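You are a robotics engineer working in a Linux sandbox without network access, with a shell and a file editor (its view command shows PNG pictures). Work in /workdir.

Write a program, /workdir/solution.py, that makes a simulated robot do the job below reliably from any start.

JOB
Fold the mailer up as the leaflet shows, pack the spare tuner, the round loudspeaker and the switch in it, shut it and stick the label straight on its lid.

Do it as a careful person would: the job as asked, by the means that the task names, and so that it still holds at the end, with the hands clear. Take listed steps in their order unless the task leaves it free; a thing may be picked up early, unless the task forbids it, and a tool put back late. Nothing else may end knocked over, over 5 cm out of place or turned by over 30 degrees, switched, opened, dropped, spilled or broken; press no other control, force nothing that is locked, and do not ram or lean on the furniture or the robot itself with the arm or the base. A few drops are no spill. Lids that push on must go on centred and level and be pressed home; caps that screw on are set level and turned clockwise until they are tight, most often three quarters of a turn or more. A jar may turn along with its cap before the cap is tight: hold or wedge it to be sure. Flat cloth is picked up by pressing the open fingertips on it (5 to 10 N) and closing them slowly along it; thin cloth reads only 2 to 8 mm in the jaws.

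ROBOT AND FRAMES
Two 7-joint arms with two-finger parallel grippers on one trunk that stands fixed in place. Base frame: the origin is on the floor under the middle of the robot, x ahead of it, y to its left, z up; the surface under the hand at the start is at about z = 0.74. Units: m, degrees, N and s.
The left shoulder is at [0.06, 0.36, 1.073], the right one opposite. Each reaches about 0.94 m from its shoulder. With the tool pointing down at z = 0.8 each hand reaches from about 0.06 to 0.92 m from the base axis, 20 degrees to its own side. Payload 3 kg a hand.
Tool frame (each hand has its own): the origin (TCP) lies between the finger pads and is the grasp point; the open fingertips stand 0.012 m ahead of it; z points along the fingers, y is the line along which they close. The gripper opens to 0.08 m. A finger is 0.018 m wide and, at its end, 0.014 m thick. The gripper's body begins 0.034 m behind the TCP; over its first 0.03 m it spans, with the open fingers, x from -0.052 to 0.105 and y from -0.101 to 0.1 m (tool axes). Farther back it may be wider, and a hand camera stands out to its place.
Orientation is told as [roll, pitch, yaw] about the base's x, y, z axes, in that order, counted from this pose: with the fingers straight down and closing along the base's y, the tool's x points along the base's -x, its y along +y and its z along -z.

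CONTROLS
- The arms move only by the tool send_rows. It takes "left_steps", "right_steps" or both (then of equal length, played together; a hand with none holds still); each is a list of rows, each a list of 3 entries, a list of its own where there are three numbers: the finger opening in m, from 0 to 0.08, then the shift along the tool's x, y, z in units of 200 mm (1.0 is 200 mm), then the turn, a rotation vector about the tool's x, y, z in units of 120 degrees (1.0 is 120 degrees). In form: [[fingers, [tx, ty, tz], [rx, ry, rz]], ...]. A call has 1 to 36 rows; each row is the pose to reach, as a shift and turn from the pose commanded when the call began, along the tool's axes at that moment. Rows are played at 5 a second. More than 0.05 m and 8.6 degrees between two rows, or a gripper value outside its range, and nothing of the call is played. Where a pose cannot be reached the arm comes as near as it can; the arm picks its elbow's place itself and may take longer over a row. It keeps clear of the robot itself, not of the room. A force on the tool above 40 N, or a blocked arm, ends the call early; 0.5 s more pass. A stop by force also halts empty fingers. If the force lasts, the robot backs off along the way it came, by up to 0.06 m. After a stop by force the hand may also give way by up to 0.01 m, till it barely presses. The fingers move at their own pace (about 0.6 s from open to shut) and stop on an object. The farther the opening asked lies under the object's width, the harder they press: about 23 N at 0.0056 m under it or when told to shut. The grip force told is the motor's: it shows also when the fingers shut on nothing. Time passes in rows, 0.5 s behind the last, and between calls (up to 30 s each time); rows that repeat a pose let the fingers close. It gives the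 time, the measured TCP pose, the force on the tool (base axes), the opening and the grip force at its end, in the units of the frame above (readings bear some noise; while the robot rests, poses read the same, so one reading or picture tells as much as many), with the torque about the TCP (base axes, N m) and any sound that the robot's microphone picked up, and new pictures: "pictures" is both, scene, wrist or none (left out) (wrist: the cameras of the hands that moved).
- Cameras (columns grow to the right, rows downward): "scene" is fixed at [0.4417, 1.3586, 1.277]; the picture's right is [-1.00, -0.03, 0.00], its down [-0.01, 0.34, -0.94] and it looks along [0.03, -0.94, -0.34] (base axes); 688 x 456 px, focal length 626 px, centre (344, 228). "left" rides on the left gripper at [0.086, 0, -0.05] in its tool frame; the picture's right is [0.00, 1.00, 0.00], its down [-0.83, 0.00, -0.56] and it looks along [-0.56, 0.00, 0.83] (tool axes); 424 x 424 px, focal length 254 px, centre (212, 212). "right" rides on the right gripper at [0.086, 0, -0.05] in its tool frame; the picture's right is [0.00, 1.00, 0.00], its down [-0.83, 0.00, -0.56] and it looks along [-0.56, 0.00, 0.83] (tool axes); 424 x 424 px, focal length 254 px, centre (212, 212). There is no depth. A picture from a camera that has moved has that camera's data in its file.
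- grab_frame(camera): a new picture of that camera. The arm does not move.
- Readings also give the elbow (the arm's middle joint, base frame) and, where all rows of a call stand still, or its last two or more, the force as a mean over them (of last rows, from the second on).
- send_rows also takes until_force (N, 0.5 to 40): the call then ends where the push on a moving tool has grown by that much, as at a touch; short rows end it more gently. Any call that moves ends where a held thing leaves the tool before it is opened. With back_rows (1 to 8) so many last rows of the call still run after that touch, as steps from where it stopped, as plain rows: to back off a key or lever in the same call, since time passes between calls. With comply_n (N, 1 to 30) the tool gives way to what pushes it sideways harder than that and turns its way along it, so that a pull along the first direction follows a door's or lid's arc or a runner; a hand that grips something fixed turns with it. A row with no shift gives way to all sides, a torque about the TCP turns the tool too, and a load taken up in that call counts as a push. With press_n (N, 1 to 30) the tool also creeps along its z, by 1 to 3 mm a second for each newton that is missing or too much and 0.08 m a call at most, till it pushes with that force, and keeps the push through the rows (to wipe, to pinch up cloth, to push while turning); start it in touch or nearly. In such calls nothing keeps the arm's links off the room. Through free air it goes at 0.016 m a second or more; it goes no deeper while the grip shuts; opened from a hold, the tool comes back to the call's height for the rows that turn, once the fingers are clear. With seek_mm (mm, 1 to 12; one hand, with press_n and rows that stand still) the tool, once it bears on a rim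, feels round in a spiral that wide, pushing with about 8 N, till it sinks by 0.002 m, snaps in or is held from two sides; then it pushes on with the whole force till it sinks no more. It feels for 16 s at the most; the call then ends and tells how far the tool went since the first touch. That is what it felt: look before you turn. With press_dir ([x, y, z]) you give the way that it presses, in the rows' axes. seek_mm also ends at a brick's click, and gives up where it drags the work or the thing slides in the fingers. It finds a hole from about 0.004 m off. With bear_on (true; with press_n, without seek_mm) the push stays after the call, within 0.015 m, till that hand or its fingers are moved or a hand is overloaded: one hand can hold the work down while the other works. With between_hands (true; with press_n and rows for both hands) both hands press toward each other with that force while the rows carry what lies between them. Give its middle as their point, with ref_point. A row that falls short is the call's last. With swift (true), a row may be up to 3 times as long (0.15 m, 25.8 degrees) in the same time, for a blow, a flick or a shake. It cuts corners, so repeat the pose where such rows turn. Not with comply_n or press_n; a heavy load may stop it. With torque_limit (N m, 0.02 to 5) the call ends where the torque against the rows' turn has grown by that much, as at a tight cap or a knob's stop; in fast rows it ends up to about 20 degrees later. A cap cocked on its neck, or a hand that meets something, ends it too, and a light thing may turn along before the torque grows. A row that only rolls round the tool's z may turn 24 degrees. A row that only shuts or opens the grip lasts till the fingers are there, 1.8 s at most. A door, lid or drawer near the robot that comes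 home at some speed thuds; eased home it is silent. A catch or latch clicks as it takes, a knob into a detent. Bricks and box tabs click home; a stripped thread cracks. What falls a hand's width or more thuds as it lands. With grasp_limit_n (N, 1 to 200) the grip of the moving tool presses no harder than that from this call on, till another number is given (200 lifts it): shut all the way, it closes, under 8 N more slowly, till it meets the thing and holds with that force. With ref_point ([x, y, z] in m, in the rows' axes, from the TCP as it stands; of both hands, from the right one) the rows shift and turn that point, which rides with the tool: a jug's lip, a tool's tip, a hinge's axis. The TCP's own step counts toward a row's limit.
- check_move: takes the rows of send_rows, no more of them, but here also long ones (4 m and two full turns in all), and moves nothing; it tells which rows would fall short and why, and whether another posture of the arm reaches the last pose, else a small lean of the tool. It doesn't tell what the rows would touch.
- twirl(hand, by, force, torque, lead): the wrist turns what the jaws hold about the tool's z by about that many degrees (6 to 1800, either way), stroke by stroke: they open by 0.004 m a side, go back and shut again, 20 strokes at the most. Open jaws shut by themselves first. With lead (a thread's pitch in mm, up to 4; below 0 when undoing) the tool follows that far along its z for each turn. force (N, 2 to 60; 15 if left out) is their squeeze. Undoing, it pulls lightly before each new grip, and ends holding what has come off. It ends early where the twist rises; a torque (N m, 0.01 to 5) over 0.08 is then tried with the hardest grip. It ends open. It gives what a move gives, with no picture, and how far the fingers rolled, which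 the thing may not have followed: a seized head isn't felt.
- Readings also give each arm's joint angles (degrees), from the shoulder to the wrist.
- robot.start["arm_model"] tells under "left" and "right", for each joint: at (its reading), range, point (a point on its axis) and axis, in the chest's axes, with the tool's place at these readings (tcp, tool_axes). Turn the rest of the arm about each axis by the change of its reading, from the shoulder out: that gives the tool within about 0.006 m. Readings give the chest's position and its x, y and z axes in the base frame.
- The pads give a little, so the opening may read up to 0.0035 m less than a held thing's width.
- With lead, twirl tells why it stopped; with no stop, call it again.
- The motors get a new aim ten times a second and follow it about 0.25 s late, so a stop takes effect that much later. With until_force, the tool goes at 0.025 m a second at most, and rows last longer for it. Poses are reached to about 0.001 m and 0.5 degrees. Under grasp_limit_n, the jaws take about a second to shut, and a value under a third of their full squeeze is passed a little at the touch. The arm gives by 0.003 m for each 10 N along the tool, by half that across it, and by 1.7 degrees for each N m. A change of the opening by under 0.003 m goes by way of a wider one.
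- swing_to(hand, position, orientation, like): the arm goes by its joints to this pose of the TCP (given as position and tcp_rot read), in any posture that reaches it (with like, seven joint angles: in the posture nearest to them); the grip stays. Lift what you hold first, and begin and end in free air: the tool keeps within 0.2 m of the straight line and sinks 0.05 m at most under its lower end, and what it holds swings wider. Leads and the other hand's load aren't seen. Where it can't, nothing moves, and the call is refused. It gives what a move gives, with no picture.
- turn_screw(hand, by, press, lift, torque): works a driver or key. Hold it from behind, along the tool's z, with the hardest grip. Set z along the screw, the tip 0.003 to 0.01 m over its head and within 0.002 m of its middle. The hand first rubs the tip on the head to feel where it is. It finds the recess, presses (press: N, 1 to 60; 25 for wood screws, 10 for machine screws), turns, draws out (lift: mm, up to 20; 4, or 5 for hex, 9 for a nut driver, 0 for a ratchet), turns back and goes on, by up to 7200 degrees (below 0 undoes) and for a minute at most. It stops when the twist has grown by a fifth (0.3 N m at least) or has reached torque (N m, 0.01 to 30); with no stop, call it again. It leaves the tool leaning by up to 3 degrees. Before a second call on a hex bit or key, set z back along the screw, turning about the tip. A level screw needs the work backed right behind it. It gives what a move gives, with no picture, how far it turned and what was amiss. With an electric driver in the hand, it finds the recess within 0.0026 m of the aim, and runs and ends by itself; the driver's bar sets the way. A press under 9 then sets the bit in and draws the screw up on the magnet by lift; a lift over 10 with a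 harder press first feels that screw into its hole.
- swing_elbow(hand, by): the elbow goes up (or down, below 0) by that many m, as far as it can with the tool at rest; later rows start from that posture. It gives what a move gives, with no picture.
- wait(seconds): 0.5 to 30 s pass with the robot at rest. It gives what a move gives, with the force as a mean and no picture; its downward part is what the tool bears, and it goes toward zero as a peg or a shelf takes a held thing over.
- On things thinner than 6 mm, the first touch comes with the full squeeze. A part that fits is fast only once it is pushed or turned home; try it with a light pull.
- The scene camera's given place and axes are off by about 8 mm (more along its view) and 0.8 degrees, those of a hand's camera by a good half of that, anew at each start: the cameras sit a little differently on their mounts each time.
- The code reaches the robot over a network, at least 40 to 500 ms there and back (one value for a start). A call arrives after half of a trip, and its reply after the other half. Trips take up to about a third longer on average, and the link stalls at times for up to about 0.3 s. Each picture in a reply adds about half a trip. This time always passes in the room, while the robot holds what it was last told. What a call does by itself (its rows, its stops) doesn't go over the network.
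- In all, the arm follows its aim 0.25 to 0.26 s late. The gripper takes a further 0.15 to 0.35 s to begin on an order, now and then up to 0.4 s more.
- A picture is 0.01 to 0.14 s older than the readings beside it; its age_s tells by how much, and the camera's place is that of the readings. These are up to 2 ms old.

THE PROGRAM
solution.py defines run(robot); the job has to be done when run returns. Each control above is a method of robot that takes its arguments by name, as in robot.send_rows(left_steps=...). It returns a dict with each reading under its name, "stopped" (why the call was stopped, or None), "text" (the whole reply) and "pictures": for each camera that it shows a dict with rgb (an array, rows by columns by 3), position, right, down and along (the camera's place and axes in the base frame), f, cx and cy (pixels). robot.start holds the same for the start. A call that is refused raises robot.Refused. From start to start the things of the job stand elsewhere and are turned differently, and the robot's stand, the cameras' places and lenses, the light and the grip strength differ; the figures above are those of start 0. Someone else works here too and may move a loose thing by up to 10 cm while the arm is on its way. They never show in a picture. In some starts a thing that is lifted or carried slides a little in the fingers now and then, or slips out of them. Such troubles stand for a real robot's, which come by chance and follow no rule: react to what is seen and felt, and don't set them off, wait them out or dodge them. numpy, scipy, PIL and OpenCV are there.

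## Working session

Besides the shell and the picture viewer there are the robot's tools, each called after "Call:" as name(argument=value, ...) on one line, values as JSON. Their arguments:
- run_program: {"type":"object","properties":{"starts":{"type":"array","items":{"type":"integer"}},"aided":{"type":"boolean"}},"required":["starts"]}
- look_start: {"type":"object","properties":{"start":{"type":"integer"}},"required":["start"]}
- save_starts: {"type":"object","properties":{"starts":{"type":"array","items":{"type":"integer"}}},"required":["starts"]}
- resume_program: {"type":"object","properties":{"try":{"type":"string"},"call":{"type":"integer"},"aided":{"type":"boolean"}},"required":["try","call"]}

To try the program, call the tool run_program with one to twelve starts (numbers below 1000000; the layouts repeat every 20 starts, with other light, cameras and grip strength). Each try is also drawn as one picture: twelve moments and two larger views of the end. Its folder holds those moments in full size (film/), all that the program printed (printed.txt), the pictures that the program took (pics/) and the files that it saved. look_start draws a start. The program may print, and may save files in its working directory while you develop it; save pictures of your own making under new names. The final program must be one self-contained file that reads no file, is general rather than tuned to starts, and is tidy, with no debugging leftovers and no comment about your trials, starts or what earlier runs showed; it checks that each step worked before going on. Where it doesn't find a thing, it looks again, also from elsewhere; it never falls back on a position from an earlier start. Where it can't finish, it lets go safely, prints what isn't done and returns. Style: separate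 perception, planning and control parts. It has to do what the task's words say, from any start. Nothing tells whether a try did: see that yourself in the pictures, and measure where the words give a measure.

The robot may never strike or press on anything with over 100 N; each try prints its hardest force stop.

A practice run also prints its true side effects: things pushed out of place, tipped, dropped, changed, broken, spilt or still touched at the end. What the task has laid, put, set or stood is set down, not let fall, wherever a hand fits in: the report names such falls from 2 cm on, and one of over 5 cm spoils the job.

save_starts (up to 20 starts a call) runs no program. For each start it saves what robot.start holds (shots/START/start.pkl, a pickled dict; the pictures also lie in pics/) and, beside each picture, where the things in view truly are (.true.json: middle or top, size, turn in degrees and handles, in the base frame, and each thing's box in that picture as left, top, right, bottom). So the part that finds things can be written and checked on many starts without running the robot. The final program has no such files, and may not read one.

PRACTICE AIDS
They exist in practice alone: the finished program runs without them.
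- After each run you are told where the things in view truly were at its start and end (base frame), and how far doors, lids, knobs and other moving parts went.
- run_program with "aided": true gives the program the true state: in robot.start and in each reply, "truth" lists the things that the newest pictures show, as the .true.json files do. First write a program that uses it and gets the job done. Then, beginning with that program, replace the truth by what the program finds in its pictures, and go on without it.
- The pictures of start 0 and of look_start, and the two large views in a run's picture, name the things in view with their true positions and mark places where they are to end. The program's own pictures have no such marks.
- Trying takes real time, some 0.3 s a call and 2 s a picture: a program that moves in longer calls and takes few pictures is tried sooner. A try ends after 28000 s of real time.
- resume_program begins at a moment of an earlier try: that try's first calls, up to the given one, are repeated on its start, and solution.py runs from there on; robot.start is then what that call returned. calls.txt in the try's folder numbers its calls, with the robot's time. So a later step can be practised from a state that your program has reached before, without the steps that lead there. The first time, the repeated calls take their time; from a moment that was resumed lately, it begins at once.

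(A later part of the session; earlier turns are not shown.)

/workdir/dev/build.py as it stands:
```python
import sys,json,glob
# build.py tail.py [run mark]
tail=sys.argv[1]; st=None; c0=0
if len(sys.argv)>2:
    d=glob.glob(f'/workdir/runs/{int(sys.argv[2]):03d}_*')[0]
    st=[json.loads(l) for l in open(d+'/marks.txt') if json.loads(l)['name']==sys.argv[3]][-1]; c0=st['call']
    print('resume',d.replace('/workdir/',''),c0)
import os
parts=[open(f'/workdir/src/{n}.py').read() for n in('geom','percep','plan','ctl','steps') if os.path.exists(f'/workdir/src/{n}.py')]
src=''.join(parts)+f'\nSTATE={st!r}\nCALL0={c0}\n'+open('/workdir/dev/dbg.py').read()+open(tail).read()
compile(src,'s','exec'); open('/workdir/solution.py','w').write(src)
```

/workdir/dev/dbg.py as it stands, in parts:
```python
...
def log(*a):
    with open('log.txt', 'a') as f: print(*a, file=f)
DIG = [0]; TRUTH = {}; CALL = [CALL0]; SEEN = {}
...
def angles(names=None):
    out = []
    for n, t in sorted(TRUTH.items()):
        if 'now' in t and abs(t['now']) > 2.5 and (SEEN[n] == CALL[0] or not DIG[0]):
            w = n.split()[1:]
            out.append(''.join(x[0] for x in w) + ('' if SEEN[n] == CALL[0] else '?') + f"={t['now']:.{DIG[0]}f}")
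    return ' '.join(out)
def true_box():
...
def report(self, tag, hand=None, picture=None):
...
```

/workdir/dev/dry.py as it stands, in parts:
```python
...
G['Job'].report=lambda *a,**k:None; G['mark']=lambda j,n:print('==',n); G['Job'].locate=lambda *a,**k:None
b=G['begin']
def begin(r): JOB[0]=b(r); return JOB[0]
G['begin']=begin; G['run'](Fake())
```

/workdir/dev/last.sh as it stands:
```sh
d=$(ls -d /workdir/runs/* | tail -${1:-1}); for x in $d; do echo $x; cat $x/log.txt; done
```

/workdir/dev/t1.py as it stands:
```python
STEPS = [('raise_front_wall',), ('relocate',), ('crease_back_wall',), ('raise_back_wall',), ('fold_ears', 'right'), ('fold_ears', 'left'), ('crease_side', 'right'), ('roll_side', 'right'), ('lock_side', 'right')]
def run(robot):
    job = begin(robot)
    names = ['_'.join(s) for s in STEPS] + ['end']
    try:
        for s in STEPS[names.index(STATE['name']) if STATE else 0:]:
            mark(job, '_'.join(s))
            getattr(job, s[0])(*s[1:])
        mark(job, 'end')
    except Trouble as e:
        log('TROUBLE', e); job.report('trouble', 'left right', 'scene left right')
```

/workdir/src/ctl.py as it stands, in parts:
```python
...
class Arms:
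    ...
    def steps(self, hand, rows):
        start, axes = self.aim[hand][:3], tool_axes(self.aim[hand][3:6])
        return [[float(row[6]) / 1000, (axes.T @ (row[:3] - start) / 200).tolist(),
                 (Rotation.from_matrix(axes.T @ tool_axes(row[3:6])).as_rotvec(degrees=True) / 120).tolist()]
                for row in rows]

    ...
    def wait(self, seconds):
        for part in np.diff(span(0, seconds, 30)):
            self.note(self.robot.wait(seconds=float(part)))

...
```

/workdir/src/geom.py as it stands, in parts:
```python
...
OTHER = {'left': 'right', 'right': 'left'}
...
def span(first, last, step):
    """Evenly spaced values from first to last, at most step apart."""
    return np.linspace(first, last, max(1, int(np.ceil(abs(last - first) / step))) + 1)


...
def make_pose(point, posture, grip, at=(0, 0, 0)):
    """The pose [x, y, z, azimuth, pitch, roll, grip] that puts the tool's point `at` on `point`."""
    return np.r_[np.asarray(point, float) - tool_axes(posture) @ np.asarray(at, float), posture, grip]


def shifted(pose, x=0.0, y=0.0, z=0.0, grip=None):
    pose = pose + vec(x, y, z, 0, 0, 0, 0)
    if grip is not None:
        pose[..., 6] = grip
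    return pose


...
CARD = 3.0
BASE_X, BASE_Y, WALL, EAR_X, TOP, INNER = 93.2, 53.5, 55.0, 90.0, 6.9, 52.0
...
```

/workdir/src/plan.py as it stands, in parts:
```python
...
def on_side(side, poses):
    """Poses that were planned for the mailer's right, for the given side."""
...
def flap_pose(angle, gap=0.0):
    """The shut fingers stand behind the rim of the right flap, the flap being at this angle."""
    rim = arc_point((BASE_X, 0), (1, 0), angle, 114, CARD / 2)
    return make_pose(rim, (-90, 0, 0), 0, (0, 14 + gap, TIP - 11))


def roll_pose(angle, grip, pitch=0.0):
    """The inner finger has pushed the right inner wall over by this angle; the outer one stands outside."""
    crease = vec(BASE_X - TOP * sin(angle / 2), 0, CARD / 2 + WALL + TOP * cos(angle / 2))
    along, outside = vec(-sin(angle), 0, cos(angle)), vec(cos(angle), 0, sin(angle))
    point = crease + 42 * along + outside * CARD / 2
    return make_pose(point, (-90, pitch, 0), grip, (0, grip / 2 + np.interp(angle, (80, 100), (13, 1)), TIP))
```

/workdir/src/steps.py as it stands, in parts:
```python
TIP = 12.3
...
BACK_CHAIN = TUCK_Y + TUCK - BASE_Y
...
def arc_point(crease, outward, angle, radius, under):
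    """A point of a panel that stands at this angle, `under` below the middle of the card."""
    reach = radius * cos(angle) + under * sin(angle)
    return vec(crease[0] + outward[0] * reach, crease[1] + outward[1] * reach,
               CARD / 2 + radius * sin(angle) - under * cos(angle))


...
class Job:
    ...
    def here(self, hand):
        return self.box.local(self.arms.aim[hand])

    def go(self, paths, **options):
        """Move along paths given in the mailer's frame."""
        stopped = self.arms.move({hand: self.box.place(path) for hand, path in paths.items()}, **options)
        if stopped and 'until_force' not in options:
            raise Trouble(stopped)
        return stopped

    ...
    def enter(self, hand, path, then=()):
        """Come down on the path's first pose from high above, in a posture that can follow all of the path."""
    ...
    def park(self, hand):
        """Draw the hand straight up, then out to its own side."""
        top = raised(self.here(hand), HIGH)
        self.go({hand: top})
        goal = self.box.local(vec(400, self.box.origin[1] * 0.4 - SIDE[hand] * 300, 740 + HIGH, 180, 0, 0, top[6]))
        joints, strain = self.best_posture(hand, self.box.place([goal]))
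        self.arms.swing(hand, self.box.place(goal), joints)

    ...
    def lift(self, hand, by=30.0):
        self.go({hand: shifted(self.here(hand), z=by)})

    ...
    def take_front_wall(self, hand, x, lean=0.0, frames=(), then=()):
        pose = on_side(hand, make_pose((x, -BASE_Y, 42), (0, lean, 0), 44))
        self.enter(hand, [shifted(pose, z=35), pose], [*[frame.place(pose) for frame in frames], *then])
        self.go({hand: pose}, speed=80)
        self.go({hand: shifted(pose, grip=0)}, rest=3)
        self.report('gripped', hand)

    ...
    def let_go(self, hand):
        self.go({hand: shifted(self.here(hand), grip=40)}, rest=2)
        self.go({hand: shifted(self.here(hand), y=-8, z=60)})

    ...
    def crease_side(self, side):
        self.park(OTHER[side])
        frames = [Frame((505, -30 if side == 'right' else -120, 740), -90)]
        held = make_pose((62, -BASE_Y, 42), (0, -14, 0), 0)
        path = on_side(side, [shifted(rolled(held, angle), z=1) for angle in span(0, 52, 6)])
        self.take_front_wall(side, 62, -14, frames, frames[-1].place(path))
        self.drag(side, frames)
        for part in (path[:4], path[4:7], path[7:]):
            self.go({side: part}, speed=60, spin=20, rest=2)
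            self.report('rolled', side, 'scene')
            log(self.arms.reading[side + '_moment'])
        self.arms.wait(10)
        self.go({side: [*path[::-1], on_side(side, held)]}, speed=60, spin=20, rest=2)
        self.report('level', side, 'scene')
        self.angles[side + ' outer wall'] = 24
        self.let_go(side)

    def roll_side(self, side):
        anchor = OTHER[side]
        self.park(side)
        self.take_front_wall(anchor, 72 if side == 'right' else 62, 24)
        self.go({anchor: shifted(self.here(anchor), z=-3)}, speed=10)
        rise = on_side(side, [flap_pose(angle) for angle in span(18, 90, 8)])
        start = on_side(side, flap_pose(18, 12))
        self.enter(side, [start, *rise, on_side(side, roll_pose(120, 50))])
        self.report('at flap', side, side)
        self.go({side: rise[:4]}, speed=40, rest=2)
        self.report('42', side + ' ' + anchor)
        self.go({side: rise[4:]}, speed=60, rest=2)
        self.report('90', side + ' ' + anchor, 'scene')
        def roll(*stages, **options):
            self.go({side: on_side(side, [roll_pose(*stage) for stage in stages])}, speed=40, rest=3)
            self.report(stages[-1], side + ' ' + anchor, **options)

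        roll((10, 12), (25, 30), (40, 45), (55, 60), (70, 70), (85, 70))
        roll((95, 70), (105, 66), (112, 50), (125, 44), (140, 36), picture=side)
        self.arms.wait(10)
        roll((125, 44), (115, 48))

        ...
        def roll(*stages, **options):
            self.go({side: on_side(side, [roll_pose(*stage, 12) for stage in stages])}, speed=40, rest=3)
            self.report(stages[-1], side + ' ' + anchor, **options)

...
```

Call:
resume_program(try="runs/034_start16", call=190, aided=true)

```text
start 16: the program ran to its end; ended at 505 s after 17 calls; force stops 0; side effects: pc mailer flap is still touched; pc mailer right side is still touched; pc mailer right inner is still touched; pc mailer right roll is still touched; picture: runs/035_start16/film.png
truly, at the start (base frame, m): mailer middle [0.436, -0.097, 0.741], turned -15.0 degrees; spare tuner middle [0.423, 0.311, 0.753], turned -158.0 degrees; mailer inside top [0.437, -0.093, 0.743], turned -15.0 degrees; round loudspeaker middle [0.495, 0.346, 0.757], turned 112.0 degrees; switch middle [0.569, 0.377, 0.755], turned 112.0 degrees; label middle [0.436, -0.42, 0.815], turned -99.0 degrees; mailer right outer wall middle [0.553, -0.127, 0.741], turned to -0.0 degrees (shut 90.0, open 0.0); mailer right wall top middle [0.583, -0.135, 0.741], turned to 0.0 degrees (shut 90.0, open 0.0); mailer right front ear middle [0.525, -0.203, 0.741], turned to -0.0 degrees (shut 90.0, open 0.0); mailer right inner wall middle [0.612, -0.143, 0.741], turned to 0.0 degrees (shut 90.0, open 0.0); mailer right back ear middle [0.566, -0.048, 0.741], turned to 0.0 degrees (shut 90.0, open 0.0); mailer front wall middle [0.415, -0.175, 0.741], turned to 0.0 degrees (shut 90.0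, open 0.0); mailer back wall middle [0.456, -0.018, 0.741], turned to -0.0 degrees (shut 90.0, open 0.0); order board middle [0.495, 0.346, 0.743], turned 112.0 degrees; mailer right lid wing middle [0.575, 0.033, 0.741], turned to 0.0 degrees (shut 90.0, open 0.0); mailer tuck flap middle [0.496, 0.132, 0.741], turned to -0.0 degrees (shut 90.0, open 0.0)
truly, at the end (base frame, m): mailer middle [0.504, -0.03, 0.742], turned -89.0 degrees; spare tuner middle [0.423, 0.311, 0.753], turned -158.0 degrees; round loudspeaker middle [0.495, 0.346, 0.757], turned 112.0 degrees; switch middle [0.569, 0.377, 0.755], turned 112.0 degrees; label middle [0.436, -0.42, 0.815], turned -99.0 degrees; mailer right outer wall middle [0.505, -0.123, 0.769], turned to 89.6 degrees (shut 90.0, open 0.0); mailer right inner wall middle [0.505, -0.117, 0.77], turned to 92.8 degrees (shut 90.0, open 0.0); mailer right front ear middle [0.472, -0.12, 0.77], turned to 89.5 degrees (shut 90.0, open 0.0); mailer right wall top middle [0.505, -0.12, 0.797], turned to 87.7 degrees (shut 90.0, open 0.0); mailer right back ear middle [0.535, -0.119, 0.767], turned to 89.5 degrees (shut 90.0, open 0.0); mailer tuck flap middle [0.54, -0.029, 0.923], turned to 1.7 degrees (shut 90.0, open 0.0); mailer right lid wing middle [0.551, -0.131, 0.849], turned to 0.4 degrees (shut 90.0, open 0.0); mailer front wall middle [0.447, -0.031, 0.769], turned to 83.7 degrees (shut 90.0, open 0.0); mailer back wall middle [0.556, -0.029, 0.769], turned to 91.4 degrees (shut 90.0, open 0.0); mailer lid middle [0.55, -0.029, 0.848], turned to 5.4 degrees (shut 90.0, open 0.0); mailer left lid wing middle [0.548, 0.073, 0.849], turned to 0.1 degrees (shut 90.0, open 0.0)
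truly, parts that move: mailer right outer wall turns from 90 (shut) to 0 (open) degrees: -0 at the start, -0 to 90.6 on the way, 89.6 at the end; mailer right wall top turns from 90 (shut) to 0 (open) degrees: 0 at the start, 0 to 87.7 on the way, 87.7 at the end; mailer right front ear turns from 90 (shut) to 0 (open) degrees: -0 at the start, -0 to 96.6 on the way, 89.5 at the end; mailer right inner wall turns from 90 (shut) to 0 (open) degrees: 0 at the start, 0 to 113.1 on the way, 92.8 at the end; mailer right back ear turns from 90 (shut) to 0 (open) degrees: 0 at the start, 0 to 91.2 on the way, 89.5 at the end; mailer front wall turns from 90 (shut) to 0 (open) degrees: 0 at the start, 0 to 89.6 on the way, 83.7 at the end; mailer back wall turns from 90 (shut) to 0 (open) degrees: -0 at the start, -0 to 92 on the way, 91.4 at the end; mailer right lid wing turns from 90 (shut) to 0 (open) degrees: 0 at the start, 0 to 11.5 on the way, 0.4 at the end
```

```bash
cd /workdir; sh dev/last.sh
```

```text
/workdir/runs/035_start16
[200] (9, 29) r:[89.7 -2.1 31.4] F[-0.3 -2.5  7.2] g9.4 M[-40. -60. 100.] G8.6 | d(-0.2,-3.6,2.2) z0 t0 bw=91.2 fw=82.8 l=4.2 rbe=89.6 rfe=89.6 riw=112.7 row=90.1 rwt=67.2
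[201] (9, 25) r:[89.5 -1.9 29.3] F[-0.6 -1.3 10.6] g9.4 M[-10.  50. 160.] G8.7 | d(-0.3,-3.7,2.3) z0 t0 bw=91.3 fw=82.8 l=4.1 rbe=89.6 rfe=89.6 riw=112.0 row=90.1 rwt=68.0
[202] (9, 21) r:[89.8 -1.9 28. ] F[ 1.  -4.6 18.5] g9.5 M[ -70. -130.  100.] G8.3 | d(-0.4,-3.6,2.2) z0 t0 bw=91.4 fw=82.8 l=4.1 rbe=89.5 rfe=89.5 riw=105.3 row=89.8 rwt=74.9
[203] (5, 21) r:[90.  -1.8 27.9] F[-3.9 -1.7 16.1] g9.4 M[-280.  -60.  130.] G16.0 | d(-0.0,-3.4,2.1) z0 t0 bw=91.4 fw=82.8 l=4.1 rbe=89.5 rfe=89.5 riw=104.3 row=89.8 rwt=76.0
  # 204 heard: click, click
[204] (5, 21, 10, 6) r:[90.3 -1.6 27.6] F[-2.4 -1.4 14.1] g10.1 M[-290.  440.  350.] G17.6 | d(0.2,-2.1,1.2) z-0 t0 bw=91.4 fw=83.0 l=5.1 rbe=89.9 rfe=90.0 riw=100.4 row=90.4 rwt=80.0
[205] (5, 21, 10, 12) r:[90.  -1.6 27.3] F[-0.3 -0.5 12.7] g12.1 M[-100.  470.  200.] G25.8 | d(0.7,-1.7,1.1) z-0 t0 bw=91.4 fw=83.1 l=5.1 rbe=89.9 rfe=90.0 riw=99.9 row=90.4 rwt=80.5
[206] (5, 21, 10, 0) r:[91.2 -1.9 27.6] F[ 0.7  0.3 14.7] g9.5 M[-350. -140.   60.] G15.0 | d(1.2,-1.8,1.0) z0 t0 bw=91.4 fw=83.1 l=5.3 rbe=89.5 rfe=89.4 riw=99.9 row=89.7 rwt=80.4
[207] (5, 21, 10, -6) r:[92.5 -1.6 27.3] F[ 2.7 -2.  16. ] g9.4 M[-170. -160.   80.] G15.2 | d(2.2,-2.4,1.5) z8 t5 bw=91.4 fw=83.1 rbe=89.5 rfe=89.4 riw=99.9 row=89.7 rwt=80.4
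[208] (5, 21, 10, -12) r:[93.6 -1.2 27.4] F[ 4.  -1.1 16.8] g9.4 M[-380. -230.   70.] G15.7 | d(3.0,-4.2,2.6) z16 t10 bw=91.4 fw=83.1 rbe=89.5 rfe=89.4 riw=99.9 row=89.7 rwt=80.5
[209] (5, 21, 10, 0) r:[90.6 -1.5 27.5] F[-1.6  1.9 13.9] g9.4 M[-60.   0.  70.] G14.7 | d(0.4,-0.7,0.4) z-0 t0 bw=91.4 fw=83.2 l=5.9 rbe=89.5 rfe=89.5 riw=99.0 row=89.8 rwt=81.5
[210] (9, 21) r:[90.5 -1.5 27.5] F[ 2.9  1.3 12.8] g9.1 M[-200.  -30.   90.] G25.8 | d(0.4,-0.7,0.3) z-0 t0 bw=91.4 fw=83.2 l=5.9 rbe=89.5 rfe=89.7 riw=98.9 row=90.0 rwt=81.5
[211] (12, 21) r:[89.1 -1.7 27.1] F[ 3.8 -1.6 15.4] g12.3 M[-290.  140.   90.] G0.0 | d(0.1,-0.6,0.3) z-0 t0 bw=91.4 fw=83.3 l=5.8 rbe=90.9 rfe=90.9 riw=97.0 row=90.5 rwt=82.6
[212] (16, 21) r:[88.  -1.7 27.1] F[ 6.8 -0.6 15.8] g16.3 M[-290.  260.  140.] G0.0 | d(-0.8,-0.9,0.5) z-0 t0 bw=91.4 fw=83.4 l=5.7 rbe=91.2 rfe=91.1 riw=95.8 row=90.6 rwt=83.5
[213] (16, 19) r:[87.8 -1.6 26.8] F[ 7.2 -1.7 18.1] g16.3 M[-330.  320.  160.] G0.1 | d(-0.9,-0.8,0.5) z-0 t0 bw=91.4 fw=83.5 l=5.8 rbe=91.1 rfe=91.1 riw=93.6 row=90.6 rwt=85.8
[214] (9, 21) r:[88.4 -1.6 26.7] F[-3.7  0.1  9.8] g9.7 M[-270.  -10.   20.] G2.9 | d(-1.7,-1.4,0.8) z0 t0 bw=91.4 fw=83.7 l=5.3 rbe=89.5 rfe=89.4 riw=92.8 row=89.6 rwt=87.7
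[215] (9, 21, 3) r:[90.1 -3.7 24.6] F[-1.9 -1.9  7.5] g9.7 M[-20.   0.  20.] G3.5 | d(-0.1,-1.6,1.0) z0 t0 bw=91.4 fw=83.7 l=5.3 rbe=89.5 rfe=89.4 riw=92.8 row=89.6 rwt=87.7
[216] (9, 17, 3) r:[90.1 -3.6 24.5] F[ 1.  -7.  19.2] g9.7 M[-20.  30.  70.] G3.3 | d(-0.1,-1.4,1.0) z0 t0 bw=91.4 fw=83.7 l=5.4 rbe=89.5 rfe=89.5 riw=92.8 row=89.6 rwt=87.7
== end call 216
```

```bash
cd /workdir; python - <<'E'
s=open('src/steps.py').read()
i=s.index("    def roll_side")
s=s[:i]+'''    def roll(self, side, stages, pitch=0.0):
        self.go({side: on_side(side, [roll_pose(*stage, pitch) for stage in stages])}, speed=40, rest=2)
        self.report(stages[-1], side + ' ' + OTHER[side])

    def roll_side(self, side):
        anchor = OTHER[side]
        self.park(side)
        self.take_front_wall(anchor, 72 if side == 'right' else 64, 24)
        self.go({anchor: shifted(self.here(anchor), z=-3)}, speed=10)
        rise = on_side(side, [flap_pose(angle) for angle in span(18, 90, 8)])
        start = on_side(side, flap_pose(18, 12))
        self.enter(side, [start, *rise, on_side(side, roll_pose(120, 50))])
        self.go({side: rise}, speed=60, rest=2)
        self.report('90', side + ' ' + anchor, 'scene')
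        self.roll(side, [(10, 12), (25, 30), (40, 45), (55, 60), (70, 70), (85, 70)])
        self.arms.wait(6)
        self.roll(side, [(95, 70), (105, 66), (112, 50), (125, 44), (132, 40)])
        if side == 'right':
            self.arms.wait(4)
            self.roll(side, [(125, 44), (113, 49)])

    def lock_side(self, side):
        anchor = OTHER[side]

        def push(angle, gap=0):
            rim = arc_point((-50, BASE_Y), (0, 1), angle, BACK_CHAIN, CARD / 2 + gap)
            return on_side(side, make_pose(rim, (180, 15, 0), 0, (0, -14, TIP - 14)))

        def pinch(grip, z, roll=0.0):
            self.go({side: on_side(side, make_pose((BASE_X - 3, -2, z), (-90, 4, roll), grip))}, speed=12, spin=10, rest=3)
            self.report((grip, z, roll), side + ' ' + anchor)

        if side == 'right':
            self.let_go(anchor)
            self.enter(anchor, [push(68, 25), push(80), push(90)])
            self.go({anchor: [push(angle) for angle in span(68, 90, 5)]}, speed=40, rest=2)
            self.report('90', side + ' ' + anchor)
        self.roll(side, [(125, 44), (140, 36)], 4)
        self.roll(side, [(150, 30), (160, 24)], 4)
        self.roll(side, [(170, 17), (178, 10)], 4)
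        pinch(5, 28)
        pinch(5, 24, 4)
        pinch(5, 20, 8)
        pinch(5, 20)
        pinch(12, 20)
        pinch(12, 17)
        pinch(12, 28)
        self.go({side: shifted(self.here(side), grip=30)}, rest=3)
        self.lift(side, 60)
        self.report('open', side + ' ' + anchor, side)
        self.angles.update({side + ' outer wall': 90, side + ' wall top': 90, side + ' inner wall': 90, 'back wall': 84})
        if side == 'right':
            self.go({anchor: shifted(self.here(anchor), y=40, z=20)})
        else:
            self.let_go(anchor)
        self.report('free', side + ' ' + anchor, 'scene')
        self.box = true_box()
'''
s=s.replace("""        held = make_pose((62, -BASE_Y, 42), (0, -14, 0), 0)""","""        held = make_pose((62, -BASE_Y, 42), (0, -14, 0), 0)""").replace("""        for part in (path[:4], path[4:7], path[7:]):
            self.go({side: part}, speed=60, spin=20, rest=2)
            self.report('rolled', side, 'scene')
            log(self.arms.reading[side + '_moment'])
""","""        self.go({side: path}, speed=60, spin=20, rest=2)
        self.report('rolled', side)
""")
open('src/steps.py','w').write(s)
s=open('dev/t1.py').read()
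s=s.replace("('lock_side', 'right')]","('lock_side', 'right'), ('crease_side', 'left'), ('roll_side', 'left'), ('lock_side', 'left')]")
open('dev/t1.py','w').write(s)
E
python dev/build.py dev/t1.py 31 roll_side_right; sed -i "s/^G\['begin'\]=begin/G['true_box']=lambda:JOB[0].box if JOB[0] else tb()\nG['begin']=begin/; s/^b=G\['begin'\]/b=G['begin']; tb=G['true_box']/" dev/dry.py; python dev/dry.py | cut -c1-200
```

```text
resume runs/031_start16 151
== roll_side_right
   posture left [ -1. -11.  35. 139.  40.  42. -84.] strain 0.2 [0.  0.1 0.  0.  0.  0.  0.1 0. ]
   posture right [  7. -12.   6. 140.   2.  53.  12.] strain 0.9 [0.  0.  0.8 0.  0.  0.1 0.  0. ]
roll:self.go({side: on_side(side, [roll_pose(*stage, pi {'hands R:palm': 22, 'hands L:xbox': 20}
roll:self.go({side: on_side(side, [roll_pose(*stage, pi {'hands L:xbox': 21, 'hands R:palm': 22}
== lock_side_right
let_go:self.go({hand: shifted(self.here(hand), grip=40)}, {'hands R:palm': 22}
let_go:self.go({hand: shifted(self.here(hand), y=-8, z=60 {'hands L:xbox': 19, 'hands R:palm2': 19}
lock_side:self.enter(anchor, [push(68, 25), push(80), push(9 {'hands R:palm2': 27}
   posture left [ 14.  27.  15.  92.   8.  56. -68.] strain 1.2 [0.  0.  1.  0.  0.  0.1 0.  0. ]
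pinch:self.go({side: on_side(side, make_pose((BASE_X - 3 {'r right front ear/palm': 2}
pinch:self.go({side: on_side(side, make_pose((BASE_X - 3 {'r right front ear/palm': 2}
pinch:self.go({side: on_side(side, make_pose((BASE_X - 3 {'r right front ear/palm': 2}
pinch:self.go({side: on_side(side, make_pose((BASE_X - 3 {'r right front ear/palm': 0, 'r right inner wall/palm': 3}
pinch:self.go({side: on_side(side, make_pose((BASE_X - 3 {'r right front ear/palm': 1}
lock_side:self.go({anchor: shifted(self.here(anchor), y=40,  {'l tuck flap/f': -8}
== crease_side_left
crease_side:self.park(OTHER[side]) {'hands R:palm2': 28}
   posture left [ -1.   3.  44. 122. -13.  67. -40.] strain 0.5 [0.  0.  0.  0.  0.1 0.2 0.1 0. ]
== roll_side_left
   posture right [ 16. -20.   2. 149.  33.  48. -94.] strain 0.2 [0.1 0.1 0.  0.  0.  0.  0.  0. ]
   posture left [ -5.  -4.  34. 129.   3.  54.  28.] strain 1.2 [0.  0.  1.  0.  0.  0.1 0.1 0. ]
roll:self.go({side: on_side(side, [roll_pose(*stage, pi {'hands R:xbox': 15, 'hands L:palm': 20}
== lock_side_left
roll:self.go({side: on_side(side, [roll_pose(*stage, pi {'hands R:xbox': 10}
roll:self.go({side: on_side(side, [roll_pose(*stage, pi {'hands L:palm2': 11}
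roll:self.go({side: on_side(side, [roll_pose(*stage, pi {'hands L:palm2': 17}
pinch:self.go({side: on_side(side, make_pose((BASE_X - 3 {'hands L:palm2': 19}
pinch:self.go({side: on_side(side, make_pose((BASE_X - 3 {'hands L:palm2': 14}
pinch:self.go({side: on_side(side, make_pose((BASE_X - 3 {'hands L:palm2': 9, 'l left front ear/palm': 2, 'l left back ear/xbox': 3}
pinch:self.go({side: on_side(side, make_pose((BASE_X - 3 {'hands L:palm2': 11, 'l left front ear/palm': 2, 'l left back ear/xbox': 2}
pinch:self.go({side: on_side(side, make_pose((BASE_X - 3 {'hands L:palm2': 19, 'l left front ear/palm': 2, 'l left back ear/xbox': 2}
pinch:self.go({side: on_side(side, make_pose((BASE_X - 3 {'hands L:palm2': 19, 'l left front ear/palm': 0, 'l left back ear/xbox': -1, 'l left inner wall/palm': 3}
pinch:self.go({side: on_side(side, make_pose((BASE_X - 3 {'hands L:palm2': 19, 'l left front ear/palm': 1, 'l left back ear/xbox': 2}
lock_side:self.go({side: shifted(self.here(side), grip=30)}, {'hands L:palm2': 19}
lock_side:self.lift(side, 60) {'hands R:xbox': 23, 'hands L:palm': 26}
let_go:self.go({hand: shifted(self.here(hand), y=-8, z=60 {'hands R:xbox': 29, 'hands L:palm': 27, 'hands L:palm2': 23}
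== end
```

```bash
cd /workdir; python - <<'E'
s=open('src/steps.py').read()
s=s.replace("""        if side == 'right':
            self.let_go(anchor)
            self.enter(anchor, [push""","""        self.let_go(anchor)
        if side == 'left':
            self.park(anchor)
        else:
            self.enter(anchor, [push""").replace("""        else:
            self.let_go(anchor)
        self.report('free'""","""        self.report('free'""").replace("72 if side == 'right' else 64, 24","72 if side == 'right' else 66, 24")
open('src/steps.py','w').write(s)
E
python dev/build.py dev/t1.py 31 roll_side_right
```

```text
resume runs/031_start16 151
```

Call:
resume_program(try="runs/031_start16", call=151, aided=true)

```text
start 16: the program ran to its end; ended at 473 s after 37 calls; force stops 0; side effects: pc mailer flap is still touched; pc mailer right side is still touched; pc mailer right inner is still touched; picture: runs/036_start16/film.png
truly, at the start (base frame, m): mailer middle [0.436, -0.097, 0.741], turned -15.0 degrees; spare tuner middle [0.423, 0.311, 0.753], turned -158.0 degrees; mailer inside top [0.437, -0.093, 0.743], turned -15.0 degrees; round loudspeaker middle [0.495, 0.346, 0.757], turned 112.0 degrees; switch middle [0.569, 0.377, 0.755], turned 112.0 degrees; label middle [0.436, -0.42, 0.815], turned -99.0 degrees; mailer right outer wall middle [0.553, -0.127, 0.741], turned to -0.0 degrees (shut 90.0, open 0.0); mailer right wall top middle [0.583, -0.135, 0.741], turned to 0.0 degrees (shut 90.0, open 0.0); mailer right front ear middle [0.525, -0.203, 0.741], turned to -0.0 degrees (shut 90.0, open 0.0); mailer right inner wall middle [0.612, -0.143, 0.741], turned to 0.0 degrees (shut 90.0, open 0.0);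 mailer right back ear middle [0.566, -0.048, 0.741], turned to 0.0 degrees (shut 90.0, open 0.0); mailer front wall middle [0.415, -0.175, 0.741], turned to 0.0 degrees (shut 90.0, open 0.0); mailer back wall middle [0.456, -0.018, 0.741], turned to -0.0 degrees (shut 90.0, open 0.0); order board middle [0.495, 0.346, 0.743], turned 112.0 degrees; mailer right lid wing middle [0.575, 0.033, 0.741], turned to 0.0 degrees (shut 90.0, open 0.0); mailer tuck flap middle [0.496, 0.132, 0.741], turned to -0.0 degrees (shut 90.0, open 0.0)
truly, at the end (base frame, m): mailer middle [0.504, -0.032, 0.742], turned -89.0 degrees; spare tuner middle [0.423, 0.311, 0.753], turned -158.0 degrees; mailer inside top [0.508, -0.032, 0.743], turned -89.0 degrees; round loudspeaker middle [0.495, 0.346, 0.757], turned 112.0 degrees; switch middle [0.569, 0.377, 0.755], turned 112.0 degrees; label middle [0.436, -0.42, 0.815], turned -99.0 degrees; mailer right outer wall middle [0.505, -0.125, 0.77], turned to 89.7 degrees (shut 90.0, open 0.0); mailer right inner wall middle [0.505, -0.117, 0.773], turned to 107.0 degrees (shut 90.0, open 0.0); mailer right wall top middle [0.505, -0.122, 0.798], turned to 70.0 degrees (shut 90.0, open 0.0); mailer right front ear middle [0.471, -0.122, 0.771], turned to 89.5 degrees (shut 90.0, open 0.0); mailer tuck flap middle [0.56, -0.031, 0.924], turned to 1.1 degrees (shut 90.0, open 0.0); mailer right lid wing middle [0.561, -0.133, 0.85], turned to 0.8 degrees (shut 90.0, open 0.0); mailer front wall middle [0.447, -0.033, 0.769], turned to 82.6 degrees (shut 90.0, open 0.0); mailer back wall middle [0.558, -0.031, 0.77], turned to 88.0 degrees (shut 90.0, open 0.0); mailer left lid wing middle [0.558, 0.071, 0.849], turned to 0.1 degrees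 (shut 90.0, open 0.0); mailer lid middle [0.56, -0.031, 0.849], turned to 1.4 degrees (shut 90.0, open 0.0)
truly, parts that move: mailer right outer wall turns from 90 (shut) to 0 (open) degrees: -0 at the start, -0 to 90.6 on the way, 89.7 at the end; mailer right wall top turns from 90 (shut) to 0 (open) degrees: 0 at the start, 0 to 73.6 on the way, 70 at the end; mailer right front ear turns from 90 (shut) to 0 (open) degrees: -0 at the start, -0 to 96.7 on the way, 89.5 at the end; mailer right inner wall turns from 90 (shut) to 0 (open) degrees: 0 at the start, 0 to 112 on the way, 107 at the end; mailer right back ear turns from 90 (shut) to 0 (open) degrees: 0 at the start, 0 to 98.2 on the way, 89.5 at the end; mailer front wall turns from 90 (shut) to 0 (open) degrees: 0 at the start, 0 to 89.9 on the way, 82.6 at the end; mailer back wall turns from 90 (shut) to 0 (open) degrees: -0 at the start, -0 to 89.1 on the way, 88 at the end; mailer right lid wing turns from 90 (shut) to 0 (open) degrees: 0 at the start, 0 to 0.8 on the way, 0.8 at the end
```

```bash
cd /workdir; sh dev/last.sh | cut -c1-230
```

```text
/workdir/runs/036_start16
== roll_side_right call 151
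   posture left [ -1. -11.  35. 139.  40.  42. -84.] strain 0.2 [0.  0.1 0.  0.  0.  0.  0.1 0. ]
[158] gripped l:[-72.1 -53.8  42.5] F[-0.1 -0.1  0.4] g2.9 | d(-1.0,-0.2,-0.0) z0 t0 bw=71 fw=90 lbe=95 lfe=88 rbe?=95 rfe=92 row?=26
   posture right [  7. -12.   6. 140.   2.  53.  12.] strain 0.9 [0.  0.  0.8 0.  0.  0.1 0.  0. ]
[164] 90 r:[106.7  -1.  116.1] F[ 0.7  0.2 -0. ] g0.2 l:[-72.  -53.3  42.4] F[-0.2 -1.8  7.9] g2.9 | d(-1.1,0.5,0.2) z0 t0 bw?=71 fw=90 lbe=95 lfe=88 rbe=95 rfe=92 riw=6 row=84 rwt=7
[165] (85, 70) r:[93.1  0.2 79. ] F[ 0.  -0.8  1.7] g70.0 l:[-72.1 -53.1  42.4] F[-0.4 -1.   7.5] g2.9 | d(-1.4,1.0,0.5) z-0 t0 bw?=71 fw=90 lbe=95 lfe=88 rbe=98 rfe=95 riw=19 row=89 rwt=65
[167] (132, 40) r:[75.   1.4 46.7] F[-0.6 -0.8  4.1] g40.3 l:[-72.1 -53.   42.4] F[-0.1 -1.1  7.4] g2.9 | d(-1.5,1.2,0.4) z-0 t0 bw=71 fw=90 lbe=95 lfe=88 rbe=95 rfe=97 riw=84 row=91 rwt=47
[169] (113, 49) r:[73.1 -0.9 56.8] F[ 0.2 -0.2 -0.2] g49.8 l:[-72.1 -53.   42.3] F[-0.2 -0.6  7.4] g2.9 | d(-1.0,0.8,0.1) z0 t0 bw=71 fw=90 lbe=95 lfe=88 rbe=88 rfe=97 riw=68 row=86 rwt=49
== lock_side_right call 169
   posture left [ 14.  27.  15.  92.   8.  56. -68.] strain 1.2 [0.  0.  1.  0.  0.  0.1 0.  0. ]
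[175] 90 r:[72.6 -0.5 57.6] F[ 0.1 -0.1  0.9] g49.8 l:[-50.   69.2 206.3] F[ 0.  -0.1  0. ] g0.0 | d(-3.5,0.6,0.3) z-0 t0 bw=89 fw=83 lbe?=95 lfe?=88 rbe=89 rfe=97 riw=68 row=84 rwt=50
[176] (140, 36) r:[76.7 -1.1 40.2] F[0.1 0.1 0.8] g36.0 l:[-50.1  69.3 206.2] F[-0.1  0.4 -0.1] g0.0 | d(-3.0,-0.4,0.9) z-0 t0 bw=88 fw=83 lbe?=95 lfe?=88 rbe=89 rfe=89 riw=82 row=86 rwt=61
[177] (160, 24) r:[83.2 -1.8 32. ] F[-0.3  0.1  1.2] g23.6 l:[-50.   69.3 206.2] F[-0.   0.3  0.2] g0.0 | d(-0.9,-1.4,1.2) z0 t0 bw=88 fw=83 lbe?=95 lfe?=88 rbe=90 rfe=89 riw=95 row=88 rwt=66
[178] (178, 10) r:[89.7 -1.4 29. ] F[-0.8  0.2  2.2] g9.4 l:[-50.1  69.3 206.2] F[ 0.2 -0.   0.2] g0.0 | d(-0.5,0.3,0.4) z-0 t0 bw=88 fw=83 lbe?=95 lfe?=88 rbe=90 rfe=90 riw=111 row=90 rwt=69
[179] (5, 28, 0.0) r:[90.9 -2.2 28.6] F[ 0.3 -0.2  0.3] g9.3 l:[-50.2  69.3 206.2] F[-0.4  0.4 -0.1] g0.0 | d(1.0,-0.3,0.1) z0 t0 bw=88 fw=83 lbe?=95 lfe?=88 rbe=90 rfe=90 riw=111 row=90 rwt=69
[180] (5, 24, 4) r:[90.3 -1.7 28.4] F[ 3.4 -1.1  8.8] g9.7 l:[-50.1  69.1 206.3] F[ 0.4  0.2 -0.2] g0.0 | d(0.1,0.1,0.0) z-0 t0 bw=88 fw=83 lbe?=95 lfe?=88 rbe=90 rfe=90 riw=111 row=90 rwt=69
[181] (5, 20, 8) r:[90.  -1.5 27.9] F[ 3.8 -4.7 19. ] g10.9 l:[-50.2  68.9 206.4] F[-0.2  0.2 -0. ] g0.0 | d(0.1,0.1,0.0) z-0 t0 bw=88 fw=83 lbe?=95 lfe?=88 rbe=90 rfe=90 riw=110 row=90 rwt=70
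[182] (5, 20, 0.0) r:[89.8 -1.1 27.1] F[ 2.3 -2.7 15.3] g9.2 l:[-50.   69.  206.4] F[-0.   0.2  0.2] g0.0 | d(0.1,0.5,0.2) z-0 t0 bw=88 fw=83 lbe?=95 lfe?=88 rbe=90 rfe=90 riw=109 row=90 rwt=71
[183] (12, 20, 0.0) r:[89.6 -1.3 27.3] F[-0.2 -0.2  0.2] g9.8 l:[-50.1  69.3 206.2] F[ 0.1  0.1 -0.1] g0.0 | d(-0.0,-0.7,1.0) z0 t0 bw=88 fw=83 lbe?=95 lfe?=88 rbe=90 rfe=90 riw=112 row=90 rwt=67
[184] (12, 17, 0.0) r:[89.5 -0.9 26.3] F[ 4.  -5.5 23.1] g15.4 l:[-50.1  68.9 206.5] F[0.2 0.1 0.1] g0.0 | d(2.0,-0.6,0.9) z-0 t0 bw=88 fw=83 lbe?=95 lfe?=88 rbe=89 rfe=89 riw=99 row=89 rwt=74
  # 185 stopped in row 8 (right hand): the held thing left the tool; the commanded pose is now the measured one
TROUBLE stopped in row 8 (right hand): the held thing left the tool; the commanded pose is now the measured one
[188] trouble l:[-50.1  69.3 206.2] F[ 0.4 -0.4  0.2] g0.0 r:[91.1 -2.1 27.4] F[-0.4 -0.1 -0.2] g11.6 | d(1.8,-1.2,0.8) z0 t0 bw=88 fw=83 lbe?=95 lfe?=88 rbe?=90 rfe=90 riw=107 row=90 rwt=70
```

```bash
cd /workdir; python - <<'E'
s=open('src/steps.py').read()
i=s.index("        self.roll(side, [(125, 44), (140, 36)], 4)"); j=s.index("        self.report('open', side")
s=s[:i]+'''        self.roll(side, [(125, 44), (140, 36), (150, 30), (160, 24), (170, 17), (176, 14)], 4)
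        DIG[0] = 1
        pinch(0, 28, grasp_limit_n=5)
        pinch(0, 24)
        pinch(0, 21)
        pinch(0, 18)
        pinch(0, 16)
        self.go({side: shifted(self.here(side), grip=24)}, rest=3, grasp_limit_n=200)
        self.report('opened', side)
        self.lift(side, 60)
'''+s[j:]
s=s.replace("def pinch(grip, z, roll=0.0):","def pinch(grip, z, **options):").replace("(-90, 4, roll), grip))}, speed=12, spin=10, rest=3)","(-90, 4, 0), grip))}, speed=12, rest=4, **options)").replace("self.report((grip, z, roll), side + ' ' + anchor)","self.report((grip, z), side)").replace("        self.box = true_box()\n","        self.box = true_box(); DIG[0] = 0\n")
open('src/steps.py','w').write(s)
E
python dev/build.py dev/t1.py 36 lock_side_right
```

```text
resume runs/036_start16 169
```

Call:
resume_program(try="runs/036_start16", call=169, aided=true)

```text
start 16: the program ran to its end; ended at 570 s after 61 calls; force stops 0; side effects: pc mailer left side is still touched; pc mailer left inner is still touched; picture: runs/037_start16/film.png
truly, at the start (base frame, m): mailer middle [0.436, -0.097, 0.741], turned -15.0 degrees; spare tuner middle [0.423, 0.311, 0.753], turned -158.0 degrees; mailer inside top [0.437, -0.093, 0.743], turned -15.0 degrees; round loudspeaker middle [0.495, 0.346, 0.757], turned 112.0 degrees; switch middle [0.569, 0.377, 0.755], turned 112.0 degrees; label middle [0.436, -0.42, 0.815], turned -99.0 degrees; mailer right outer wall middle [0.553, -0.127, 0.741], turned to -0.0 degrees (shut 90.0, open 0.0); mailer right wall top middle [0.583, -0.135, 0.741], turned to 0.0 degrees (shut 90.0, open 0.0); mailer right front ear middle [0.525, -0.203, 0.741], turned to -0.0 degrees (shut 90.0, open 0.0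); mailer right inner wall middle [0.612, -0.143, 0.741], turned to 0.0 degrees (shut 90.0, open 0.0); mailer right back ear middle [0.566, -0.048, 0.741], turned to 0.0 degrees (shut 90.0, open 0.0); mailer front wall middle [0.415, -0.175, 0.741], turned to 0.0 degrees (shut 90.0, open 0.0); mailer back wall middle [0.456, -0.018, 0.741], turned to -0.0 degrees (shut 90.0, open 0.0); order board middle [0.495, 0.346, 0.743], turned 112.0 degrees; mailer right lid wing middle [0.575, 0.033, 0.741], turned to 0.0 degrees (shut 90.0, open 0.0); mailer tuck flap middle [0.496, 0.132, 0.741], turned to -0.0 degrees (shut 90.0, open 0.0)
truly, at the end (base frame, m): mailer middle [0.506, -0.105, 0.766], turned -90.0 degrees; spare tuner middle [0.423, 0.311, 0.753], turned -158.0 degrees; mailer inside top [0.51, -0.105, 0.768], turned -90.0 degrees; round loudspeaker middle [0.495, 0.346, 0.757], turned 112.0 degrees; switch middle [0.569, 0.377, 0.755], turned 112.0 degrees; label middle [0.436, -0.42, 0.815], turned -99.0 degrees; mailer left outer wall middle [0.506, -0.021, 0.818], turned to 88.5 degrees (shut 90.0, open 0.0); mailer left inner wall middle [0.506, -0.038, 0.816], turned to 72.9 degrees (shut 90.0, open 0.0); mailer left front ear middle [0.476, -0.025, 0.816], turned to 89.4 degrees (shut 90.0, open 0.0); mailer left wall top middle [0.506, -0.031, 0.844], turned to 86.7 degrees (shut 90.0, open 0.0); mailer front wall middle [0.452, -0.112, 0.793], turned to 89.9 degrees (shut 90.0, open 0.0); mailer left lid wing middle [0.564, -0.035, 0.897], turned to 0.1 degrees (shut 90.0, open 0.0); mailer back wall middle [0.56, -0.112, 0.793], turned to 88.0 degrees (shut 90.0, open 0.0); mailer lid middle [0.563, -0.133, 0.869], turned to 0.5 degrees (shut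 90.0, open 0.0); mailer right inner wall middle [0.505, -0.196, 0.772], turned to 99.6 degrees (shut 90.0, open 0.0); mailer right wall top middle [0.505, -0.207, 0.796], turned to 79.5 degrees (shut 90.0, open 0.0)
truly, parts that move: mailer right outer wall turns from 90 (shut) to 0 (open) degrees: -0 at the start, -0 to 90.6 on the way, 89.6 at the end; mailer right wall top turns from 90 (shut) to 0 (open) degrees: 0 at the start, 0 to 80.3 on the way, 79.5 at the end; mailer right front ear turns from 90 (shut) to 0 (open) degrees: -0 at the start, -0 to 96.7 on the way, 89.5 at the end; mailer right inner wall turns from 90 (shut) to 0 (open) degrees: 0 at the start, 0 to 112.1 on the way, 99.6 at the end; mailer right back ear turns from 90 (shut) to 0 (open) degrees: 0 at the start, 0 to 98.6 on the way, 89.5 at the end; mailer front wall turns from 90 (shut) to 0 (open) degrees: 0 at the start, 0 to 90 on the way, 89.9 at the end; mailer back wall turns from 90 (shut) to 0 (open) degrees: -0 at the start, -0 to 88.1 on the way, 88 at the end; mailer right lid wing turns from 90 (shut) to 0 (open) degrees: 0 at the start, 0 to 0.8 on the way, 0.8 at the end
```

```bash
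cd /workdir; sh dev/last.sh | cut -c1-230
```

```text
/workdir/runs/037_start16
== lock_side_right call 169
   posture left [ 14.  27.  15.  92.   8.  56. -68.] strain 1.2 [0.  0.  1.  0.  0.  0.1 0.  0. ]
[175] 90 r:[73.  -0.6 57.8] F[ 0.2 -0.3  0.8] g49.0 l:[-50.3  69.3 206.8] F[0.2 0.3 0.2] g0.1 | d(-4.0,-0.3,0.2) z-0 t0 bw=88 fw=83 lbe?=95 lfe?=88 rbe=89 rfe=97 riw=68 row=83 rwt=50
[176] (176, 14) r:[90.5 -1.8 28.1] F[-0.6 -0.1  1.1] g13.7 l:[-50.3  69.3 206.7] F[0.1 0.2 0.2] g0.1 | d(2.5,-0.6,0.7) z0 t0 bw=88 fw=83 lbe?=95 lfe?=88 rbe=89 rfe=89 riw=106 row=90 rwt=68
[177] (0, 28) r:[91.  -2.7 28.8] F[0.2 0.1 0. ] g9.4 M[ -0. -30.  20.] G4.3 | d(0.7,-1.1,0.3) z0 t0 bw=88.0 fw=82.7 rbe=89.6 rfe=89.6 riw=112.1 row=90.1 rwt=67.8
[178] (0, 24) r:[90.  -2.4 26.7] F[ 1.9 -1.7  6.7] g9.4 M[ 30. -60. -30.] G4.2 | d(-0.3,-1.4,0.4) z-0 t0 bw=88.0 fw=82.7 rbe=89.5 rfe=89.5 riw=110.5 row=90.0 rwt=69.5
[179] (0, 21) r:[89.9 -2.3 26.1] F[ 1.4 -4.7 12.9] g9.5 M[  10. -150.   20.] G4.2 | d(-0.1,-1.1,0.4) z0 t0 bw=88.1 fw=82.7 rbe=89.5 rfe=89.5 riw=103.5 row=89.7 rwt=76.8
  # 180 heard: click, click
[180] (0, 18) r:[89.7 -2.1 25.7] F[ 4.5 -5.9 18.1] g9.6 M[-60. -80.  20.] G5.4 | d(-0.4,-0.9,0.5) z-0 t0 bw=88.1 fw=82.9 rbe=89.5 rfe=89.6 riw=99.8 row=89.7 rwt=80.2
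[181] (0, 16) r:[89.4 -1.9 25.6] F[ 5.5 -7.5 23.6] g9.7 M[ -70. -140.   50.] G5.2 | d(-0.4,-0.9,0.5) z-0 t0 bw=88.1 fw=82.9 rbe=89.5 rfe=90.3 riw=99.6 row=89.9 rwt=80.3
[182] opened r:[89.4 -2.  25.9] F[ 0.4 -0.2  0.8] g24.3 M[-40.  10.  10.] G0.0 | d(-0.9,-0.5,0.2) z-0 t0 bw=88.1 fw=82.9 rbe=89.5 rfe=89.6 riw=99.5 row=89.6 rwt=79.6
[184] open r:[89.9 -2.4 74.6] F[ 0.4 -0.5  0.4] g24.3 M[20. -0.  0.] G0.0 l:[-50.   69.1 206.8] F[-0.9 -0.6 -0.5] g0.1 M[20. 20. 20.] G20.3 | d(-0.7,-1.2,0.8) z-0 t0 fw=82.9 rbe=89.5 rfe=89.6 riw=99.5 row=89.6 rwt=79.6
[186] free r:[90.  -2.3 74.7] F[-0.2 -0.4  0.3] g24.3 M[-20. -20.   0.] G0.0 l:[-49.7 109.4 225.3] F[0.3 0.1 0.3] g0.1 M[ 0. 30. 20.] G20.5 | d(-0.5,-1.1,0.6) z-0 t0 bw=88.1 fw=82.9 rfe=89.6 riw=99.5 row=89.6 rwt=79.6
== crease_side_left call 186
   posture left [ -1.   2.  44. 122. -13.  67. -39.] strain 0.5 [0.  0.  0.  0.  0.1 0.2 0.1 0. ]
[193] gripped l:[-63.5 -53.3  43. ] F[0.2 0.5 0.7] g2.9 | d(-0.6,0.9,0.1) z0 t0 bw=88 fw=89 lbe=95 lfe=88 rbe?=90 rfe=90 riw?=100 row?=90 rwt?=80
[194] dragged l:[-60.  -53.8  42.9] F[-3.6 -0.1  6.3] g2.9 | d(3.0,-0.3,-0.1) z0 t0 bw=88 fw=90 lbe=95 lfe=88 rbe?=90 rfe=90 riw?=100 row?=90 rwt?=80
[195] rolled l:[-105.9  -53.    53.8] F[ 0.4 -0.6  1.2] g2.9 | d(-39.5,2.2,1.8) z76 t52 bw=88 fw=90 lbe=94 lfe=88 low=49 rbe?=90 rfe=90 riw?=100 row?=90 rwt?=80
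[198] level l:[-61.7 -52.7  43.1] F[-0.4 -0.6  2.4] g2.9 | d(1.0,1.1,0.1) z0 t0 bw=88 fw=90 lbe=94 lfe=88 low=26 rbe?=90 rfe=90 riw=100 row?=90 rwt?=80
== roll_side_left call 200
   posture right [ 15. -20.   2. 149.  33.  48. -95.] strain 0.2 [0.1 0.1 0.  0.  0.  0.  0.  0. ]
[207] gripped r:[ 66.2 -54.6  41.8] F[0.  0.2 0.2] g2.9 | d(1.0,-0.6,-0.1) z0 t0 bw=88 fw=90 lbe=94 lfe=88 low?=26 rbe?=90 rfe=90 riw=100 row=90 rwt=80
   posture left [ -5.  -4.  34. 129.   3.  54.  28.] strain 1.2 [0.  0.  0.9 0.  0.  0.1 0.1 0. ]
[213] 90 l:[-109.4   -1.3  117. ] F[-0.3  0.4  0.5] g0.0 r:[ 65.6 -53.2  41.6] F[ 0.6 -0.3  5.9] g2.9 | d(0.2,0.1,-0.0) z0 t0 bw?=88 fw=90 lbe=94 lfe=89 liw=6 low=83 lwt=7 rbe?=90 rfe=90 riw=100 row=90 rwt=80
[214] (85, 70) l:[-91.5  -0.1  80.5] F[0.2 0.2 1.6] g69.8 r:[ 65.7 -53.1  41.6] F[ 0.7 -0.1  5.6] g2.9 | d(0.6,0.7,-0.4) z-0 t0 bw?=88 fw=90 lbe=94 lfe=92 liw=12 low=90 lwt=67 rbe?=90 rfe=90 riw=100 row=90 rwt=80
[216] (132, 40) l:[-75.6   0.2  44.9] F[0.1 0.3 2.9] g40.3 r:[ 65.6 -53.1  41.6] F[ 0.6 -0.4  5.6] g2.9 | d(0.3,0.4,-0.3) z-0 t0 bw=88 fw=90 lbe=93 lfe=92 liw=31 low=89 lwt=98 rbe?=90 rfe=90 riw=100 row=90 rwt=80
== lock_side_left call 216
[221] (176, 14) l:[-86.4  -0.9  34.1] F[ 3.9 -2.2 13.5] g18.4 r:[ 227.8 -104.9  284.6] F[-0.   0.1  0.2] g39.9 | d(-0.3,-0.3,-0.3) z-0 t0 bw=88 fw=90 lbe=90 lfe=89 liw=80 low=89 lwt=86 rbe?=90 rfe=90 riw=100 row?=90 rwt=80
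[222] (0, 28) l:[-86.8  -0.9  33.9] F[ 4.4  0.8 10.9] g18.8 M[ -40. -230.   50.] G6.2 | d(-0.6,-0.3,-0.4) z-0 t0 bw=88.0 fw=89.9 lbe=89.5 lfe=89.4 liw=80.0 low=88.8 lwt=85.5 rfe=89.5 riw=99.6 rwt=79.5
[223] (0, 24) l:[-86.6  -1.6  30.9] F[ 3.6  2.2 13.1] g19.5 M[ -40. -160.   10.] G5.4 | d(-1.1,-0.2,-0.1) z-0 t0 bw=88.0 fw=89.9 lbe=89.5 lfe=89.4 liw=80.0 low=88.8 lwt=85.4 rfe=89.5 riw=99.6 rwt=79.5
[224] (0, 21) l:[-87.1  -1.9  27.5] F[ 3.7  0.8 12.3] g20.6 M[ -20. -180.   10.] G5.8 | d(-1.8,-0.7,-0.4) z-0 t0 bw=88.0 fw=89.9 lbe=89.5 lfe=89.4 liw=80.1 low=88.8 lwt=85.4 rfe=89.5 riw=99.6 rwt=79.5
[225] (0, 18) l:[-87.3  -1.8  25.2] F[ 1.8 -0.8 13.8] g20.9 M[-140. -110.    0.] G5.4 | d(-2.5,-0.7,-0.4) z-0 t0 bw=88.0 fw=89.9 lbe=89.5 lfe=89.4 liw=80.1 low=88.8 lwt=85.4 rfe=89.5 riw=99.6 rwt=79.5
[226] (0, 16) l:[-87.2  -1.8  25. ] F[ 0.6 -1.3 18.4] g20.9 M[-520.  -70. -140.] G5.6 | d(-2.5,-0.7,-0.4) z-0 t0 bw=88.0 fw=89.9 lbe=89.5 lfe=89.4 liw=80.1 low=88.8 lwt=85.4 rfe=89.5 riw=99.6 rwt=79.5
[227] opened l:[-87.5  -1.4  25.3] F[-0.2  0.1  0.8] g24.2 M[-10. -40. -20.] G0.8 | d(-4.5,-0.1,-0.5) z-0 t0 bw=88.0 fw=89.9 lbe=89.4 lfe=89.4 liw=73.9 low=88.7 lwt=88.1 rfe=89.5 riw=99.6 rwt=79.5
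[229] open l:[-92.1  -0.5  75.5] F[-0.3  0.1  0.1] g24.3 M[-40. -10. -10.] G1.4 r:[ 227.7 -104.5  284.4] F[-0.4  0.8 -0.3] g39.9 M[-30.   0.  10.] G0.1 | d(-5.3,-0.7,-2.6) z26 t15 bw=88.0 fw=89.9 lfe=89.4 liw=72.9 low=88.5 lwt=86.
[230] free l:[-92.1  -0.5  75.5] F[-0.3  0.1  0.1] g24.3 M[-40. -10. -10.] G1.4 r:[ 227.7 -104.5  284.4] F[-0.4  0.8 -0.3] g39.9 M[-30.   0.  10.] G0.1 | d(-5.3,-0.7,-2.5) z24 t15 bw=88.0 fw=89.9 lfe=89.4 liw=72.9 low=88.5 lwt=86.
== end call 230
```

```bash
cd /workdir; python - <<'E'
s=open('src/steps.py').read()
i=s.index("        self.roll(side, [(125, 44), (140, 36), (150, 30)"); j=s.index("        pinch(0, 24)")
s=s[:i]+'''        self.roll(side, [(135, 40), (143, 34), (150, 30)], 4)
        DIG[0] = 1
        self.go({side: on_side(side, [make_pose((BASE_X + 2 - grip / 2, -2, 34), (-90, 4, 0), grip) for grip in (26, 22, 18, 14)])}, speed=8, rest=2)
        self.report('14', side)
        pinch(0, 35, grasp_limit_n=14)
        pinch(0, 29, grasp_limit_n=5)
'''+s[j:]
s=s.replace("        pinch(0, 16)\n","")
open('src/steps.py','w').write(s)
E
python dev/build.py dev/t1.py 37 lock_side_left
```

```text
resume runs/037_start16 216
```

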